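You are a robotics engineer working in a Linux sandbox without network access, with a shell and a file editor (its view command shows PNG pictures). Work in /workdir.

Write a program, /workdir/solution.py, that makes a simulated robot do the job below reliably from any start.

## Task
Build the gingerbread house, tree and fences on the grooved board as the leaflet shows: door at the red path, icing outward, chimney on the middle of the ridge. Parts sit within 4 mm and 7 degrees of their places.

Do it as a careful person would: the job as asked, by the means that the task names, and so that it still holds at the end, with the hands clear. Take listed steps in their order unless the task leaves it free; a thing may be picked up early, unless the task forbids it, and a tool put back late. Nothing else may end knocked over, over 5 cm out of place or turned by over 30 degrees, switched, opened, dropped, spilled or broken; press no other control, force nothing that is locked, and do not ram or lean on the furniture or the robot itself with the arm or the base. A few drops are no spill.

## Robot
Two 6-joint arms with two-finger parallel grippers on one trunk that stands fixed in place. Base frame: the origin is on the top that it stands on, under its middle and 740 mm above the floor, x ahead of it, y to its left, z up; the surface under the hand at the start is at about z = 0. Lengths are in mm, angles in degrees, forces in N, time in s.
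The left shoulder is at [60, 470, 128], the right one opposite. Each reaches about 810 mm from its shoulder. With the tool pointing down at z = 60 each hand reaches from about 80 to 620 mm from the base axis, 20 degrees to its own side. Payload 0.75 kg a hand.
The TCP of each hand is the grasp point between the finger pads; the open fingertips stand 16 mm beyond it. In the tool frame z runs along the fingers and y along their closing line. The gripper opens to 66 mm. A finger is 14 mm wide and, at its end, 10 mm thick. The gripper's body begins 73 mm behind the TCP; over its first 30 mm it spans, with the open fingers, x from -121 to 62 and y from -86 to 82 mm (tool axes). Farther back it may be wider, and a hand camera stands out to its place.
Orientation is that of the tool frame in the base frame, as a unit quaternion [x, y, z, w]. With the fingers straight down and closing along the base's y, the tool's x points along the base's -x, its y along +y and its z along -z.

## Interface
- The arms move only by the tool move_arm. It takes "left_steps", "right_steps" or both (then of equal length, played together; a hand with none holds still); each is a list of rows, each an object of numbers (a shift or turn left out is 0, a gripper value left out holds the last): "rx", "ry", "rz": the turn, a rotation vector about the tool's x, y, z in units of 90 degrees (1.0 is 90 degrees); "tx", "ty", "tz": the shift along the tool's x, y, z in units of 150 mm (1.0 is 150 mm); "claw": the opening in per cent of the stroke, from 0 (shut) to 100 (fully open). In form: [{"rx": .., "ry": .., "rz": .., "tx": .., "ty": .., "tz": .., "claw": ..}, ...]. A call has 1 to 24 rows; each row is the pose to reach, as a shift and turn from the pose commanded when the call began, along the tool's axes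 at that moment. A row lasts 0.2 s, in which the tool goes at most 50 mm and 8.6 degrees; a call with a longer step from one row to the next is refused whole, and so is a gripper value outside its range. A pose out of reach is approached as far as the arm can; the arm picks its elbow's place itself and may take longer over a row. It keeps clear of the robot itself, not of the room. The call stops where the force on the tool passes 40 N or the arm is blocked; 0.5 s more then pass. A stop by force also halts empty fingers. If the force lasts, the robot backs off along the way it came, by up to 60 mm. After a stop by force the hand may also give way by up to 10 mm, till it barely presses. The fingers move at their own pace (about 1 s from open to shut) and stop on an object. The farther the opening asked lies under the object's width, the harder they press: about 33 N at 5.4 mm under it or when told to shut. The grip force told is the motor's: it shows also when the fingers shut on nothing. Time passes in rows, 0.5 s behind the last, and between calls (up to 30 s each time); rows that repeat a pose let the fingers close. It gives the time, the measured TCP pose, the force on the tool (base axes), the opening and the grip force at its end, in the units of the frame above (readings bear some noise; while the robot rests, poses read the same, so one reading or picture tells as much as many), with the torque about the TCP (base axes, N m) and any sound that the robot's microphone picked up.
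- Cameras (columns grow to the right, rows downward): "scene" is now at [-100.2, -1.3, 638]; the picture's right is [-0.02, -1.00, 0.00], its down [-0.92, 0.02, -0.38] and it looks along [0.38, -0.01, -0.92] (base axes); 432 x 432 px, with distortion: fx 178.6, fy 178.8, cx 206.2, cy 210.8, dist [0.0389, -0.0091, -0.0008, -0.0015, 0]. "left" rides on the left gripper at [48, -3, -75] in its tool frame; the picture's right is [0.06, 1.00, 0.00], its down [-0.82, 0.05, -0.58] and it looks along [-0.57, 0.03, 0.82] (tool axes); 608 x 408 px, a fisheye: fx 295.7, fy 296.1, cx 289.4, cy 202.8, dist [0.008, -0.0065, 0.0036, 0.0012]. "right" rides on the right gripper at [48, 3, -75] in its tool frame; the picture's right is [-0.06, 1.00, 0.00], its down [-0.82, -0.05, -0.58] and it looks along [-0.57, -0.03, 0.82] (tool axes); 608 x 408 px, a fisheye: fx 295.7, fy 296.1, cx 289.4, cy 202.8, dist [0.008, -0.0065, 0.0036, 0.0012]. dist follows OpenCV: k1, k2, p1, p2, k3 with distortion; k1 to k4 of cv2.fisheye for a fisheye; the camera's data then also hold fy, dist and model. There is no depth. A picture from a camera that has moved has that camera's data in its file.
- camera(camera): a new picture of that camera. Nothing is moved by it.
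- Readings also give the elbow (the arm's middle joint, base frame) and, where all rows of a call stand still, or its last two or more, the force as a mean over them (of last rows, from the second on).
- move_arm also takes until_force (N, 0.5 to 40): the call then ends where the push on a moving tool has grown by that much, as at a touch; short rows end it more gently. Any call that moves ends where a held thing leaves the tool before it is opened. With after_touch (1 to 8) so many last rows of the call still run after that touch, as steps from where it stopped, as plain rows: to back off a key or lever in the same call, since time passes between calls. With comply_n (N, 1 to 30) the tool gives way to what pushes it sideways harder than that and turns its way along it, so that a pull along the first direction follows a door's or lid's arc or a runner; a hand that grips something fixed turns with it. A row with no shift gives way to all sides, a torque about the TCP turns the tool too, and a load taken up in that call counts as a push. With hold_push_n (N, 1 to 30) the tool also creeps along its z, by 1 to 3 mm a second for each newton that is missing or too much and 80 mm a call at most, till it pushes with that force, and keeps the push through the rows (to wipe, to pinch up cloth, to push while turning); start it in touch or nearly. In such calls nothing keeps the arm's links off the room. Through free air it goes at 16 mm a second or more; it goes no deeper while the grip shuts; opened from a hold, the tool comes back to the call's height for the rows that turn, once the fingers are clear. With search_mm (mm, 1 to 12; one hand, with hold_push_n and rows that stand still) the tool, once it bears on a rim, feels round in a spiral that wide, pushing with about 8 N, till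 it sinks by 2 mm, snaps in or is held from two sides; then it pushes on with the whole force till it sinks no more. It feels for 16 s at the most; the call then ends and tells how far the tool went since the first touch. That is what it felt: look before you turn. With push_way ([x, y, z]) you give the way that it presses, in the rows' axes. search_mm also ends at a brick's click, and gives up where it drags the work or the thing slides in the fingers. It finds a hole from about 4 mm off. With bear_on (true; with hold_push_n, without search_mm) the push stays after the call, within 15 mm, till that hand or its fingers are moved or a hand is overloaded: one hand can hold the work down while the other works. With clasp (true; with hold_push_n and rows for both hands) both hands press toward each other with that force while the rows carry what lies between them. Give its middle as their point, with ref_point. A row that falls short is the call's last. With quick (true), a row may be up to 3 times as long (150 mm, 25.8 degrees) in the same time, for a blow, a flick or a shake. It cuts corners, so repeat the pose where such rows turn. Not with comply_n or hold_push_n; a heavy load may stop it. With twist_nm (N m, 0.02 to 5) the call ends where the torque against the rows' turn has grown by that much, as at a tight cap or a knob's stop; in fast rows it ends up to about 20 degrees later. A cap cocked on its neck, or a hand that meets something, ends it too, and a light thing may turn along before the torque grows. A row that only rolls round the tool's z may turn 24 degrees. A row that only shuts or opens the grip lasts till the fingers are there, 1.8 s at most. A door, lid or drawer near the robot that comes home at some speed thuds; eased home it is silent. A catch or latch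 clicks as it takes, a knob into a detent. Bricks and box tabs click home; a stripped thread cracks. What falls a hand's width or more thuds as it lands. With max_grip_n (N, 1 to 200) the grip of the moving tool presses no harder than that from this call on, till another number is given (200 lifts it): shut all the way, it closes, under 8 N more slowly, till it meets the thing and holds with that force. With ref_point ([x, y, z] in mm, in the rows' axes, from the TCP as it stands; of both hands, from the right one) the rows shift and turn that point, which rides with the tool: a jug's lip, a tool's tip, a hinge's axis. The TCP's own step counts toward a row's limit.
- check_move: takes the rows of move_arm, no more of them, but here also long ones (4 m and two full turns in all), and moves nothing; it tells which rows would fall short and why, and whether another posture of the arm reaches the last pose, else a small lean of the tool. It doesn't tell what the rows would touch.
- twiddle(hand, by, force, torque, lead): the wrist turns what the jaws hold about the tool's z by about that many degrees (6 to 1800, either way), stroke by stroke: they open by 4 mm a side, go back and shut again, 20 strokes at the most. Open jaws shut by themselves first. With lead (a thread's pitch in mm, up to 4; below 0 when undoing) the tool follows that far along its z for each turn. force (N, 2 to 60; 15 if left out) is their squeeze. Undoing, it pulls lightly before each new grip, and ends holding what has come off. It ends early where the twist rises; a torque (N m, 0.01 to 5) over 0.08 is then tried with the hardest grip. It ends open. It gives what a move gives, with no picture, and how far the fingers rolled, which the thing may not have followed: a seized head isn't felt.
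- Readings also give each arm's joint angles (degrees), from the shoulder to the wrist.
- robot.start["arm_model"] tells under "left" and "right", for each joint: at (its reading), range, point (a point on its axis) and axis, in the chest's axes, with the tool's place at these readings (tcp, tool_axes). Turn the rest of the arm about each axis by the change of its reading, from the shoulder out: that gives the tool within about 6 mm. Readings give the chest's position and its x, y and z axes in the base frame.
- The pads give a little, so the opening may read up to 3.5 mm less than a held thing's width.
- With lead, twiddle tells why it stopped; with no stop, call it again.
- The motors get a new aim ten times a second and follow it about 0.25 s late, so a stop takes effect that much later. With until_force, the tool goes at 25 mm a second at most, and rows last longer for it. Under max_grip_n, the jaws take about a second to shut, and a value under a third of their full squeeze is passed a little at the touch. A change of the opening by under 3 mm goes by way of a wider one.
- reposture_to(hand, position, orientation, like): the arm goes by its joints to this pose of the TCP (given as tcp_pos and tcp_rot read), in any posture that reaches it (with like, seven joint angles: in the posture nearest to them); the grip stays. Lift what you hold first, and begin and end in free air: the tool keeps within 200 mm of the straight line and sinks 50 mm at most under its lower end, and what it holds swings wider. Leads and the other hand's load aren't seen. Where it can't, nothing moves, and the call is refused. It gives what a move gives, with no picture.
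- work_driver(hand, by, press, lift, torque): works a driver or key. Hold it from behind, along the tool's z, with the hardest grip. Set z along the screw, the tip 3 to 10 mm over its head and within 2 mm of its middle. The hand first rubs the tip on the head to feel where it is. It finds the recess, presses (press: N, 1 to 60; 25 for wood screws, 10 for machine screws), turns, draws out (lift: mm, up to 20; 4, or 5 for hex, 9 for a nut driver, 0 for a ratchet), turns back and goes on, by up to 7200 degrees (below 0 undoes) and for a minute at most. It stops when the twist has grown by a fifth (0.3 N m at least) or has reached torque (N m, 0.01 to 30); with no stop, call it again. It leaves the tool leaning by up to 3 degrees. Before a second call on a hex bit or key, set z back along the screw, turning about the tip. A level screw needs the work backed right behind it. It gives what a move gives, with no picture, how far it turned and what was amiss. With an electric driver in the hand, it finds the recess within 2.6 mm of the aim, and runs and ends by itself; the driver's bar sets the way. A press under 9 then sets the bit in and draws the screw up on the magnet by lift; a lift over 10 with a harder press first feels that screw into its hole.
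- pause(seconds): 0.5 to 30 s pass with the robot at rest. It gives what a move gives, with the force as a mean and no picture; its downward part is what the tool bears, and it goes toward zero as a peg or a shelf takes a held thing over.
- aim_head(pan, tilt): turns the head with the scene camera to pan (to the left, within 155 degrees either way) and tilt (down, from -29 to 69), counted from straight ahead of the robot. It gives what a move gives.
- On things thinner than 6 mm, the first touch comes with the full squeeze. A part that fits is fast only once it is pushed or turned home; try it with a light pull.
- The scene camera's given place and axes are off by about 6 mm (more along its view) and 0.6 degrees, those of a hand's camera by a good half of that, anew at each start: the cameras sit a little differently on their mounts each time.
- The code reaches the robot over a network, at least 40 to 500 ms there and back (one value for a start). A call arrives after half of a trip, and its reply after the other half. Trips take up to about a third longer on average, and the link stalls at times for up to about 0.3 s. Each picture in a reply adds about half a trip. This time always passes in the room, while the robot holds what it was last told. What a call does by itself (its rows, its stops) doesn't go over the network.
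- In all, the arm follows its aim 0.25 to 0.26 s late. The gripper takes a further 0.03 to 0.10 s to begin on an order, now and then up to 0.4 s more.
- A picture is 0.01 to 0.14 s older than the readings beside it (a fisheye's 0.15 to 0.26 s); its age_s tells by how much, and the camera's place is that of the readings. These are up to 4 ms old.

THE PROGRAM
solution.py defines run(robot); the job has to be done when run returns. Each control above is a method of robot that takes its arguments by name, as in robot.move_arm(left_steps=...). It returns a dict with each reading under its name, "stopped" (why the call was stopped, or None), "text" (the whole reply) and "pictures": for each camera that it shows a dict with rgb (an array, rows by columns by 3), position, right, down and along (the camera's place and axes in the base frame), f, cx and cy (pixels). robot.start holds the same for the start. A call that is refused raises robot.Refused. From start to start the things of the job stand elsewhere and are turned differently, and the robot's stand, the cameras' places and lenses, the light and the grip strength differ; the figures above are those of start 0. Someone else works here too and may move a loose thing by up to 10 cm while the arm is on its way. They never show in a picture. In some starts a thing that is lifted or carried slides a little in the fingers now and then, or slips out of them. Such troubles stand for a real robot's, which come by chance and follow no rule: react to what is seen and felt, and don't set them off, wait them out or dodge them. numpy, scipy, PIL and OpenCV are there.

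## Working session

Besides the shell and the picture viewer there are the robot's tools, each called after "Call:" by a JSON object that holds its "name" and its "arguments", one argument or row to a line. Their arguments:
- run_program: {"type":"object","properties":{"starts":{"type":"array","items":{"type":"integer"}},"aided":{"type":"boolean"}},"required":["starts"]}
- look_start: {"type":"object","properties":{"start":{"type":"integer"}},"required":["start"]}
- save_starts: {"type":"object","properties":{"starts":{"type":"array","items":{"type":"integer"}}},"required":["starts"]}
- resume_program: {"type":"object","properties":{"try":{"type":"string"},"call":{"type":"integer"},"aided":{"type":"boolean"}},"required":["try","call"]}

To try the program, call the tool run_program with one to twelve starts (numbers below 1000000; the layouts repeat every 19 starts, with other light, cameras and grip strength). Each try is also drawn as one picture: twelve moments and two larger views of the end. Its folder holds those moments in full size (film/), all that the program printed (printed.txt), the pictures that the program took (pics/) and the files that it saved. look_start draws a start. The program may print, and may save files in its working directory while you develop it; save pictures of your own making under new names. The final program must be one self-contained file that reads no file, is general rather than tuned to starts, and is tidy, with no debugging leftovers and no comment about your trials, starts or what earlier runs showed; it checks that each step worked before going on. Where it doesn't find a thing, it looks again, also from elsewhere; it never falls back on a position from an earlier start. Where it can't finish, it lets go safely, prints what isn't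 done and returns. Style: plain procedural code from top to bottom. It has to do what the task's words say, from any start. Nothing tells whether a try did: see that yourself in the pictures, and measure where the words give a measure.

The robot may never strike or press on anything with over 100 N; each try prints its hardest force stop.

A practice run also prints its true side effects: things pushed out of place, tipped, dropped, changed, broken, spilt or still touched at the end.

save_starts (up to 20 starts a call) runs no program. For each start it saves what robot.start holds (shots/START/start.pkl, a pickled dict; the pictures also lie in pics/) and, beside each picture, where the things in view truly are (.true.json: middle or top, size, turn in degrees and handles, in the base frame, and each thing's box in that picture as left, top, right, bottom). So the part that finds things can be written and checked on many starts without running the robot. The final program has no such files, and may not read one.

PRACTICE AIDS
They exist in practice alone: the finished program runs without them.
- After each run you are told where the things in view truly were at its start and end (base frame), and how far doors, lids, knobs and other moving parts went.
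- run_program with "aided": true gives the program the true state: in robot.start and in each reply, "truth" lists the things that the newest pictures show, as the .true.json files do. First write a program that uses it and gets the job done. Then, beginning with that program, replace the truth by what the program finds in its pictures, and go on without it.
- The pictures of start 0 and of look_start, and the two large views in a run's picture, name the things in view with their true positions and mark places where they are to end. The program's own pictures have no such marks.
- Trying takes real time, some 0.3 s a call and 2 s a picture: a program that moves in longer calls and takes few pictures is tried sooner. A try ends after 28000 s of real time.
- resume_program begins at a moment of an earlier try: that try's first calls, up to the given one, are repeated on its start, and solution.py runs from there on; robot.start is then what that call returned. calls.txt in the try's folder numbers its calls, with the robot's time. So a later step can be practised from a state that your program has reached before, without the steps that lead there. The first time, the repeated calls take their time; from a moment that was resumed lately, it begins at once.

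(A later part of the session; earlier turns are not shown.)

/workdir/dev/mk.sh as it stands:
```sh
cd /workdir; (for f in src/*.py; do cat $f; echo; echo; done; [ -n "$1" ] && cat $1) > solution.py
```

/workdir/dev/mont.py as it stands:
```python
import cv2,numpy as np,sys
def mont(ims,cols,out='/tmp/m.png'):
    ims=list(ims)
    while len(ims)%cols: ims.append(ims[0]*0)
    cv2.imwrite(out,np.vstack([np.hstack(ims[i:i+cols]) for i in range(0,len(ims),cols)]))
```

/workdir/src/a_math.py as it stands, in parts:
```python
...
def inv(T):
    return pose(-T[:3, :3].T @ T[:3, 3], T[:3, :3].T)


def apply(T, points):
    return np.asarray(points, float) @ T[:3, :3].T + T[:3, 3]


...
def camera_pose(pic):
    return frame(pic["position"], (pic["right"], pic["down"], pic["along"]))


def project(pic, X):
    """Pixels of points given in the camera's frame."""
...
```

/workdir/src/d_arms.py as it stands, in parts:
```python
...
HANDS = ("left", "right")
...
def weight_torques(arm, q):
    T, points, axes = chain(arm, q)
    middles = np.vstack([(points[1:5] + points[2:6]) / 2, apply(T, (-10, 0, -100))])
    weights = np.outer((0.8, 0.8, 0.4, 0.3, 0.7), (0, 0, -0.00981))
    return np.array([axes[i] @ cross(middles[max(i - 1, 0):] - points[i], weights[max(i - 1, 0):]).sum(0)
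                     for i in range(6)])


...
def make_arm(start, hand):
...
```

```bash
cd /workdir
cat > /tmp/a.py <<'E'
exec(open('/workdir/dev/lib.py').read())
for s in (1,4):
  L=pickle.load(open(f'runs/007_start{s}/log.pkl','rb'))
  for tag,h,c0,c1,q0,q1,r in (L[:50] if s==1 else L[74:100]):
    print(tag,h[0],'dc',c1-c0,'dq',q1-q0,'st',c1-q1)
E
python3 /tmp/a.py | cut -c1-150
```

```text
far l dc [ 0.   -0.21  4.04  0.   -3.84  0.  ] dq [ 0.   -0.11  3.89  0.   -3.6   0.  ] st [-0.22 -1.14  0.03 -0.   -0.16 -0.01]
loop0 l dc [ 0.4 -0.4  0.4  0.4  0.4  0.4] dq [-0.01 -0.3   0.36  0.39  0.04  0.  ] st [ 0.19 -1.24  0.07  0.    0.2   0.39]
loop0 l dc [ 0.4 -0.4  0.4  0.4  0.4  0.4] dq [ 0.66 -0.38  0.53 -0.02  0.34  0.6 ] st [-0.08 -1.25 -0.06  0.42  0.26  0.19]
loop0 l dc [ 0.4 -0.4  0.4  0.4  0.4  0.4] dq [ 0.41 -0.68  0.54  0.41  0.11  0.5 ] st [-0.09 -0.98 -0.2   0.42  0.55  0.09]
loop0 l dc [ 0.4 -0.4  0.4  0.4  0.4  0.4] dq [ 0.12 -0.34  0.42  0.71  0.54  0.1 ] st [ 0.2  -1.04 -0.22  0.11  0.41  0.39]
loop0 l dc [ 0.4 -0.4  0.4  0.4  0.4  0.4] dq [ 0.7  -0.55  0.43  0.2   0.49  0.7 ] st [-0.1  -0.89 -0.25  0.31  0.32  0.09]
loop0 l dc [-0.3  0.3 -0.3 -0.3 -0.3 -0.3] dq [-0.35 -0.02  0.04  0.17 -0.02 -0.3 ] st [-0.05 -0.57 -0.59 -0.16  0.04  0.09]
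loop0 l dc [-0.3  0.3 -0.3 -0.3 -0.3 -0.3] dq [-0.28 -0.   -0.03 -0.29 -0.06 -0.4 ] st [-0.07 -0.26 -0.86 -0.17 -0.2   0.19]
loop0 l dc [-0.3  0.3 -0.3 -0.3 -0.3 -0.3] dq [-0.27  0.01 -0.04 -0.28 -0.33 -0.2 ] st [-0.1   0.03 -1.12 -0.19 -0.17  0.09]
loop0 l dc [-0.3  0.3 -0.3 -0.3 -0.3 -0.3] dq [-0.28  0.37 -0.4  -0.29 -0.28 -0.3 ] st [-0.11 -0.04 -1.02 -0.2  -0.19  0.09]
loop0 l dc [-0.4  0.4 -0.4 -0.4 -0.4 -0.4] dq [-0.54  0.4  -0.42 -0.33 -0.31 -0.6 ] st [ 0.03 -0.04 -0.99 -0.27 -0.27  0.29]
loop0 l dc [-0.4  0.4 -0.4 -0.4 -0.4 -0.4] dq [-0.37  0.33 -0.26 -0.28 -0.39 -0.3 ] st [ 0.    0.03 -1.13 -0.39 -0.28  0.19]
loop0 l dc [-0.4  0.4 -0.4 -0.4 -0.4 -0.4] dq [-0.39  0.29 -0.31 -0.39 -0.5  -0.4 ] st [-0.01  0.14 -1.22 -0.4  -0.18  0.19]
loop0 l dc [ 0.3 -0.3  0.3  0.3  0.3  0.3] dq [ 0.2  -0.02 -0.05  0.   -0.02  0.2 ] st [ 0.09 -0.14 -0.87 -0.1   0.14  0.29]
loop0 l dc [ 0.3 -0.3  0.3  0.3  0.3  0.3] dq [ 0.2  -0.    0.02  0.    0.12  0.2 ] st [ 0.19 -0.44 -0.6   0.2   0.32  0.39]
loop0 l dc [ 0.3 -0.3  0.3  0.3  0.3  0.3] dq [ 0.39 -0.   -0.01  0.3   0.6   0.4 ] st [ 0.09 -0.74 -0.29  0.2   0.03  0.29]
loop0 l dc [ 0.3 -0.3  0.3  0.3  0.3  0.3] dq [ 0.38 -0.22  0.38  0.39  0.    0.4 ] st [ 0.02 -0.81 -0.37  0.12  0.33  0.19]
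loop0 l dc [ 0.4 -0.4  0.4  0.4  0.4  0.4] dq [ 0.43 -0.48  0.48  0.42  0.34  0.4 ] st [-0.02 -0.74 -0.44  0.1   0.39  0.19]
speed1 l dc [-3.2  3.2 -3.2 -3.2 -3.2 -3.2] dq [-3.11  2.3  -2.53 -2.9  -2.52 -2.9 ] st [-0.11  0.16 -1.12 -0.2  -0.29 -0.11]
speed1 l dc [ 3. -3.  3.  3.  3.  3.] dq [ 2.78 -1.92  2.05  2.59  2.38  2.8 ] st [ 0.11 -0.92 -0.17  0.21  0.33  0.09]
speed3 l dc [-3.  3. -3. -3. -3. -3.] dq [-3.03  2.09 -2.19 -2.42 -2.39 -3.1 ] st [ 0.14 -0.01 -0.98 -0.37 -0.28  0.19]
speed3 l dc [ 3. -3.  3.  3.  3.  3.] dq [ 3.03 -1.69  2.25  2.42  2.33  3.2 ] st [ 0.11 -1.31 -0.22  0.21  0.39 -0.01]
speed6 l dc [-3.  3. -3. -3. -3. -3.] dq [-2.62  1.88 -2.48 -2.61 -2.14 -2.8 ] st [-0.28 -0.19 -0.74 -0.18 -0.47 -0.21]
speed6 l dc [ 3. -3.  3.  3.  3.  3.] dq [ 2.43 -2.06  2.33  2.72  2.2   2.5 ] st [ 0.3  -1.13 -0.07  0.11  0.33  0.29]
far l dc [ 18.56  36.19 -25.9   12.58 -18.33  75.58] dq [ 18.65  35.23 -25.11  12.38 -17.76  75.6 ] st [ 0.21 -0.17 -0.85  0.3  -0.24  0.27]
loop1 l dc [ 0.4 -0.4  0.4  0.4  0.4  0.4] dq [ 0.45  0.    0.01  0.32 -0.09  0.3 ] st [ 0.16 -0.57 -0.46  0.39  0.25  0.37]
loop1 l dc [ 0.4 -0.4  0.4  0.4  0.4  0.4] dq [ 0.3  -0.    0.35  0.81  0.16  0.2 ] st [ 0.26 -0.97 -0.41 -0.02  0.5   0.57]
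loop1 l dc [ 0.4 -0.4  0.4  0.4  0.4  0.4] dq [ 0.5  -0.    0.41  0.3   0.81  0.7 ] st [ 0.16 -1.37 -0.42  0.08  0.08  0.27]
loop1 l dc [ 0.4 -0.4  0.4  0.4  0.4  0.4] dq [ 0.48 -0.04  0.3   0.19  0.12  0.4 ] st [ 0.08 -1.73 -0.32  0.29  0.37  0.27]
loop1 l dc [ 0.4 -0.4  0.4  0.4  0.4  0.4] dq [ 0.41 -0.3   0.29  0.2   0.59  0.5 ] st [ 0.07 -1.84 -0.21  0.49  0.18  0.17]
loop1 l dc [-0.3  0.3 -0.3 -0.3 -0.3 -0.3] dq [-0.13 -0.08  0.04  0.12  0.03 -0.2 ] st [-0.09 -1.46 -0.55  0.07 -0.14  0.07]
loop1 l dc [-0.3  0.3 -0.3 -0.3 -0.3 -0.3] dq [-0.35 -0.02 -0.01 -0.02 -0.3  -0.5 ] st [-0.04 -1.14 -0.84 -0.22 -0.14  0.27]
loop1 l dc [-0.3  0.3 -0.3 -0.3 -0.3 -0.3] dq [-0.23  0.02 -0.41 -0.51 -0.12  0.  ] st [-0.11 -0.86 -0.73 -0.   -0.32 -0.03]
loop1 l dc [-0.3  0.3 -0.3 -0.3 -0.3 -0.3] dq [-0.26 -0.03 -0.31 -0.18 -0.09 -0.3 ] st [-0.14 -0.53 -0.72 -0.12 -0.53 -0.03]
loop1 l dc [-0.4  0.4 -0.4 -0.4 -0.4 -0.4] dq [-0.51  0.22 -0.27 -0.11 -0.59 -0.6 ] st [-0.03 -0.35 -0.85 -0.41 -0.34  0.17]
loop1 l dc [-0.4  0.4 -0.4 -0.4 -0.4 -0.4] dq [-0.41  0.4  -0.31 -0.5  -0.31 -0.4 ] st [-0.02 -0.35 -0.94 -0.31 -0.44  0.17]
loop1 l dc [-0.4  0.4 -0.4 -0.4 -0.4 -0.4] dq [-0.35  0.44 -0.6  -0.48 -0.72 -0.5 ] st [-0.07 -0.4  -0.74 -0.23 -0.12  0.27]
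loop1 l dc [ 0.3 -0.3  0.3  0.3  0.3  0.3] dq [-0.02  0.    0.02 -0.01 -0.18  0.  ] st [ 0.25 -0.7  -0.46  0.08  0.37  0.57]
loop1 l dc [ 0.3 -0.3  0.3  0.3  0.3  0.3] dq [ 0.5  -0.01  0.09  0.    0.5   0.6 ] st [ 0.05 -0.99 -0.25  0.38  0.17  0.27]
loop1 l dc [ 0.3 -0.3  0.3  0.3  0.3  0.3] dq [ 0.26 -0.02  0.29  0.29  0.1   0.2 ] st [ 0.09 -1.27 -0.24  0.4   0.37  0.37]
loop1 l dc [ 0.3 -0.3  0.3  0.3  0.3  0.3] dq [ 0.32 -0.03  0.17  0.31  0.59  0.3 ] st [ 0.07 -1.55 -0.11  0.39  0.08  0.37]
loop1 l dc [ 0.4 -0.4  0.4  0.4  0.4  0.4] dq [0.28 0.02 0.33 0.69 0.21 0.3 ] st [ 0.2  -1.97 -0.04  0.1   0.27  0.47]
speed1 l dc [-3.2  3.2 -3.2 -3.2 -3.2 -3.2] dq [-3.26  1.8  -3.02 -2.98 -1.92 -2.5 ] st [ 0.26 -0.57 -0.22 -0.12 -1.01 -0.23]
speed1 l dc [ 3. -3.  3.  3.  3.  3.] dq [ 3.51 -1.52  2.39  2.31  2.    2.6 ] st [-0.25 -2.05  0.39  0.58 -0.01  0.17]
speed3 l dc [-3.  3. -3. -3. -3. -3.] dq [-3.15  1.34 -1.96 -2.32 -2.59 -2.7 ] st [-0.11 -0.39 -0.65 -0.1  -0.43 -0.13]
speed3 l dc [ 3. -3.  3.  3.  3.  3.] dq [ 2.9  -1.46  2.25  2.61  2.38  2.6 ] st [-0.01 -1.94  0.1   0.29  0.19  0.27]
speed6 l dc [-3.  3. -3. -3. -3. -3.] dq [-2.76  1.61 -2.18 -2.79 -2.59 -2.4 ] st [-0.25 -0.55 -0.72  0.08 -0.22 -0.33]
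speed6 l dc [ 3. -3.  3.  3.  3.  3.] dq [ 2.62 -1.61  2.45  2.9   2.45  2.3 ] st [ 0.13 -1.94 -0.16  0.18  0.34  0.37]
far l dc [ -1.11 -10.1  -10.15 -14.58  26.29 -58.12] dq [ -0.89 -10.32  -9.24 -14.14  26.08 -57.5 ] st [-0.08 -1.72 -1.07 -0.27  0.55 -0.26]
far l dc [-19.46 -23.88  30.     0.    -6.12 -19.46] dq [-19.53 -24.54  29.27   0.03  -5.65 -19.6 ] st [-0.01 -1.06 -0.34 -0.3   0.07 -0.11]
far r dc [ 18.56  36.2  -25.89  12.58 -18.36  75.57] dq [ 18.49  35.58 -25.38  12.7  -17.87  75.3 ] st [ 0.11 -0.41 -0.69  0.19 -0.19  0.49]
loop1 r dc [ 0.4 -0.4  0.4  0.4  0.4  0.4] dq [ 0.43 -0.02  0.02  0.31  0.02  0.9 ] st [ 0.08 -0.79 -0.31  0.28  0.19 -0.01]
loop1 r dc [ 0.4 -0.4  0.4  0.4  0.4  0.4] dq [ 0.18 -0.01  0.46  0.8   0.17  0.2 ] st [ 0.3  -1.19 -0.37 -0.11  0.41  0.19]
loop1 r dc [ 0.4 -0.4  0.4  0.4  0.4  0.4] dq [0.52 0.   0.21 0.21 0.4  0.1 ] st [ 0.18 -1.59 -0.18  0.08  0.41  0.49]
loop1 r dc [ 0.4 -0.4  0.4  0.4  0.4  0.4] dq [ 0.5  -0.01  0.19  0.1   0.59  0.6 ] st [ 0.08 -1.98  0.03  0.38  0.22  0.29]
loop1 r dc [ 0.4 -0.4  0.4  0.4  0.4  0.4] dq [ 0.31 -0.47  0.52  0.4   0.51  0.4 ] st [ 0.17 -1.91 -0.09  0.38  0.11  0.29]
loop1 r dc [-0.3  0.3 -0.3 -0.3 -0.3 -0.3] dq [-0.04 -0.08  0.01 -0.02  0.1  -0.1 ] st [-0.09 -1.53 -0.4   0.1  -0.29  0.09]
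loop1 r dc [-0.3  0.3 -0.3 -0.3 -0.3 -0.3] dq [-0.37 -0.02 -0.11  0.01  0.   -0.4 ] st [-0.02 -1.21 -0.59 -0.22 -0.59  0.19]
loop1 r dc [-0.3  0.3 -0.3 -0.3 -0.3 -0.3] dq [-0.19 -0.02 -0.23 -0.29 -0.61 -0.3 ] st [-0.13 -0.89 -0.67 -0.22 -0.28  0.19]
loop1 r dc [-0.3  0.3 -0.3 -0.3 -0.3 -0.3] dq [-0.4   0.03 -0.39 -0.2  -0.41 -0.3 ] st [-0.02 -0.61 -0.57 -0.32 -0.17  0.19]
loop1 r dc [-0.4  0.4 -0.4 -0.4 -0.4 -0.4] dq [-0.4   0.16 -0.1  -0.4  -0.28 -0.4 ] st [-0.03 -0.37 -0.87 -0.32 -0.29  0.19]
loop1 r dc [-0.4  0.4 -0.4 -0.4 -0.4 -0.4] dq [-0.32  0.31 -0.32 -0.41 -0.42 -0.4 ] st [-0.11 -0.28 -0.95 -0.32 -0.27  0.19]
loop1 r dc [-0.4  0.4 -0.4 -0.4 -0.4 -0.4] dq [-0.34  0.4  -0.59 -0.48 -0.69 -0.5 ] st [-0.17 -0.28 -0.76 -0.24  0.02  0.29]
loop1 r dc [ 0.3 -0.3  0.3  0.3  0.3  0.3] dq [-0.05 -0.03  0.03 -0.02  0.23  0.6 ] st [ 0.18 -0.56 -0.49  0.08  0.09 -0.01]
loop1 r dc [ 0.3 -0.3  0.3  0.3  0.3  0.3] dq [0.29 0.   0.05 0.3  0.06 0.1 ] st [ 0.19 -0.86 -0.24  0.08  0.33  0.19]
loop1 r dc [ 0.3 -0.3  0.3  0.3  0.3  0.3] dq [0.38 0.   0.44 0.19 0.33 0.4 ] st [ 0.11 -1.16 -0.38  0.19  0.3   0.09]
loop1 r dc [ 0.3 -0.3  0.3  0.3  0.3  0.3] dq [ 0.3  -0.01 -0.01  0.1   0.5   0.4 ] st [ 0.11 -1.45 -0.07  0.39  0.1  -0.01]
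loop1 r dc [ 0.4 -0.4  0.4  0.4  0.4  0.4] dq [ 0.41 -0.13  0.64  0.5   0.    0.3 ] st [ 0.1  -1.72 -0.31  0.3   0.5   0.09]
speed1 r dc [-3.2  3.2 -3.2 -3.2 -3.2 -3.2] dq [-3.18  1.85 -2.88 -2.68 -2.44 -2.9 ] st [ 0.08 -0.37 -0.64 -0.22 -0.26 -0.21]
speed1 r dc [ 3. -3.  3.  3.  3.  3.] dq [ 3.21 -1.38  1.95  2.6   2.94  2.6 ] st [-0.13 -1.99  0.41  0.18 -0.2   0.19]
speed3 r dc [-3.  3. -3. -3. -3. -3.] dq [-2.96  1.27 -1.76 -2.78 -3.33 -2.5 ] st [-0.17 -0.26 -0.83 -0.04  0.14 -0.31]
speed3 r dc [ 3. -3.  3.  3.  3.  3.] dq [ 2.75 -1.46  2.62  2.68  2.6   2.4 ] st [ 0.08 -1.8  -0.45  0.28  0.54  0.29]
speed6 r dc [-3.  3. -3. -3. -3. -3.] dq [-2.85  1.69 -2.77 -2.52 -2.48 -2.9 ] st [-0.07 -0.49 -0.68 -0.2   0.01  0.19]
speed6 r dc [ 3. -3.  3.  3.  3.  3.] dq [ 2.76 -1.46  2.51  2.62  2.69  2.9 ] st [ 0.16 -2.03 -0.19  0.18  0.32  0.29]
far r dc [ -1.1  -10.11 -10.14 -14.58  26.3  -58.11] dq [ -0.89 -10.4   -9.5  -14.09  26.3  -57.6 ] st [-0.05 -1.74 -0.83 -0.31  0.32 -0.22]
far r dc [-19.46 -23.88  29.99   0.    -6.1  -19.46] dq [-19.43 -24.3   29.05  -0.12  -5.64 -19.6 ] st [-0.08 -1.33  0.11 -0.2  -0.15 -0.08]
```

```bash
cd /workdir && cat > /tmp/a.py <<'E'
exec(open('/workdir/dev/lib.py').read())
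allr=[]
for s in range(1,7):
  st=pickle.load(open(f'shots/{s}/start.pkl','rb'))
  L=pickle.load(open(f'runs/007_start{s}/log.pkl','rb'))
  for hh in HANDS:
    a=make_arm(st,hh)
    D=np.array([[c1-q1,np.sign(c1-c0)*(abs(q1-q0)>.15),weight_torques(a,q1)] for tag,h,c0,c1,q0,q1,r in L if h==hh]); allr.append(D)
D=np.vstack(allr)
for j in range(6):
    m=D[:,1,j]!=0; y,s,t=D[m,:,j].T
    A=np.c_[t,s,s*abs(t)] if j in (1,2) else np.c_[t*0+1,s]
    x=np.linalg.lstsq(A,y,rcond=None)[0]; print(j,np.round(x,3).tolist(),'sd %.3f'%np.std(y-A@x),'tau',t.min().round(2),t.max().round(2))
    out=[]
    for d in allr:
        m=d[:,1,j]!=0; y,s,t=d[m,:,j].T
        A=np.c_[t,s,s*abs(t)] if j in (1,2) else np.c_[t*0+1,s]
        r=y-A@x; out.append((r.mean(),(r*s).mean()))
    print(np.array(out).T)
E
python3 /tmp/a.py | cut -c1-150
```

```text
0 [0.012, 0.091] sd 0.131 tau 0.0 0.0
[[-0.    0.01  0.01  0.02  0.   -0.03 -0.01  0.02 -0.02  0.04 -0.06  0.02]
 [-0.02  0.02 -0.02  0.03  0.02  0.03 -0.04  0.03  0.   -0.02 -0.01  0.  ]]
1 [-0.118, 0.158, 0.062] sd 0.199 tau 4.88 9.77
[[ 0.03  0.03  0.01 -0.07 -0.04 -0.    0.05 -0.05 -0.04  0.02  0.01  0.01]
 [ 0.03 -0.07 -0.03  0.05 -0.06 -0.01  0.02  0.02  0.03 -0.05  0.1  -0.01]]
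2 [-0.102, -6.841, 1.524] sd 0.245 tau 4.63 4.78
[[-0.02 -0.01 -0.08  0.11  0.02 -0.09 -0.04  0.1   0.05 -0.04 -0.01 -0.01]
 [ 0.01 -0.03 -0.06  0.01 -0.04  0.07  0.04  0.01  0.03 -0.05  0.04 -0.03]]
3 [-0.0, 0.172] sd 0.132 tau -0.16 0.07
[[ 0.02 -0.02  0.02 -0.05  0.05  0.03 -0.   -0.04 -0.03  0.01  0.    0.02]
 [ 0.05  0.01 -0.04 -0.01 -0.   -0.02  0.03  0.    0.01 -0.   -0.01 -0.01]]
4 [0.01, 0.238] sd 0.196 tau -0.0 0.08
[[-0.02 -0.02  0.06 -0.05 -0.02  0.02  0.05 -0.03 -0.08  0.04  0.02  0.03]
 [ 0.04  0.03  0.01  0.05 -0.02 -0.03 -0.04 -0.05  0.08 -0.05 -0.01 -0.01]]
5 [0.096, 0.109] sd 0.175 tau -0.01 0.0
[[ 0.05 -0.01  0.    0.03 -0.03 -0.05  0.05  0.02 -0.07 -0.   -0.03  0.04]
 [ 0.   -0.04 -0.02  0.    0.03  0.06 -0.02 -0.02  0.   -0.02  0.04 -0.02]]
```

```bash
cd /workdir
cat > /tmp/a.py <<'E'
exec(open('/workdir/dev/lib.py').read())
ims=[]
def crop(l,P,r=45):
    p=l[2]['pictures'][l[1]]; X=apply(inv(camera_pose(p)),P); u=project(p,X).astype(int); 
    im=cv2.getRectSubPix(np.ascontiguousarray(p['rgb'][:,:,::-1]),(2*r,2*r),(float(u[0]),float(u[1])))
    return (255*(cv2.resize(im[::-1,::-1],(360,360),interpolation=cv2.INTER_CUBIC)/255.)**.7).astype('u1')
L=pickle.load(open('runs/003_start0/log.pkl','rb'))
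for l in L[9:14]: ims.append(crop(l,np.array([295,-256,53.]),70))
for l in L[9:14]: ims.append(crop(l,np.array([356,-421,12.]),70))
mont(ims,5)
E
python3 /tmp/a.py
```

```text
(no output)
```

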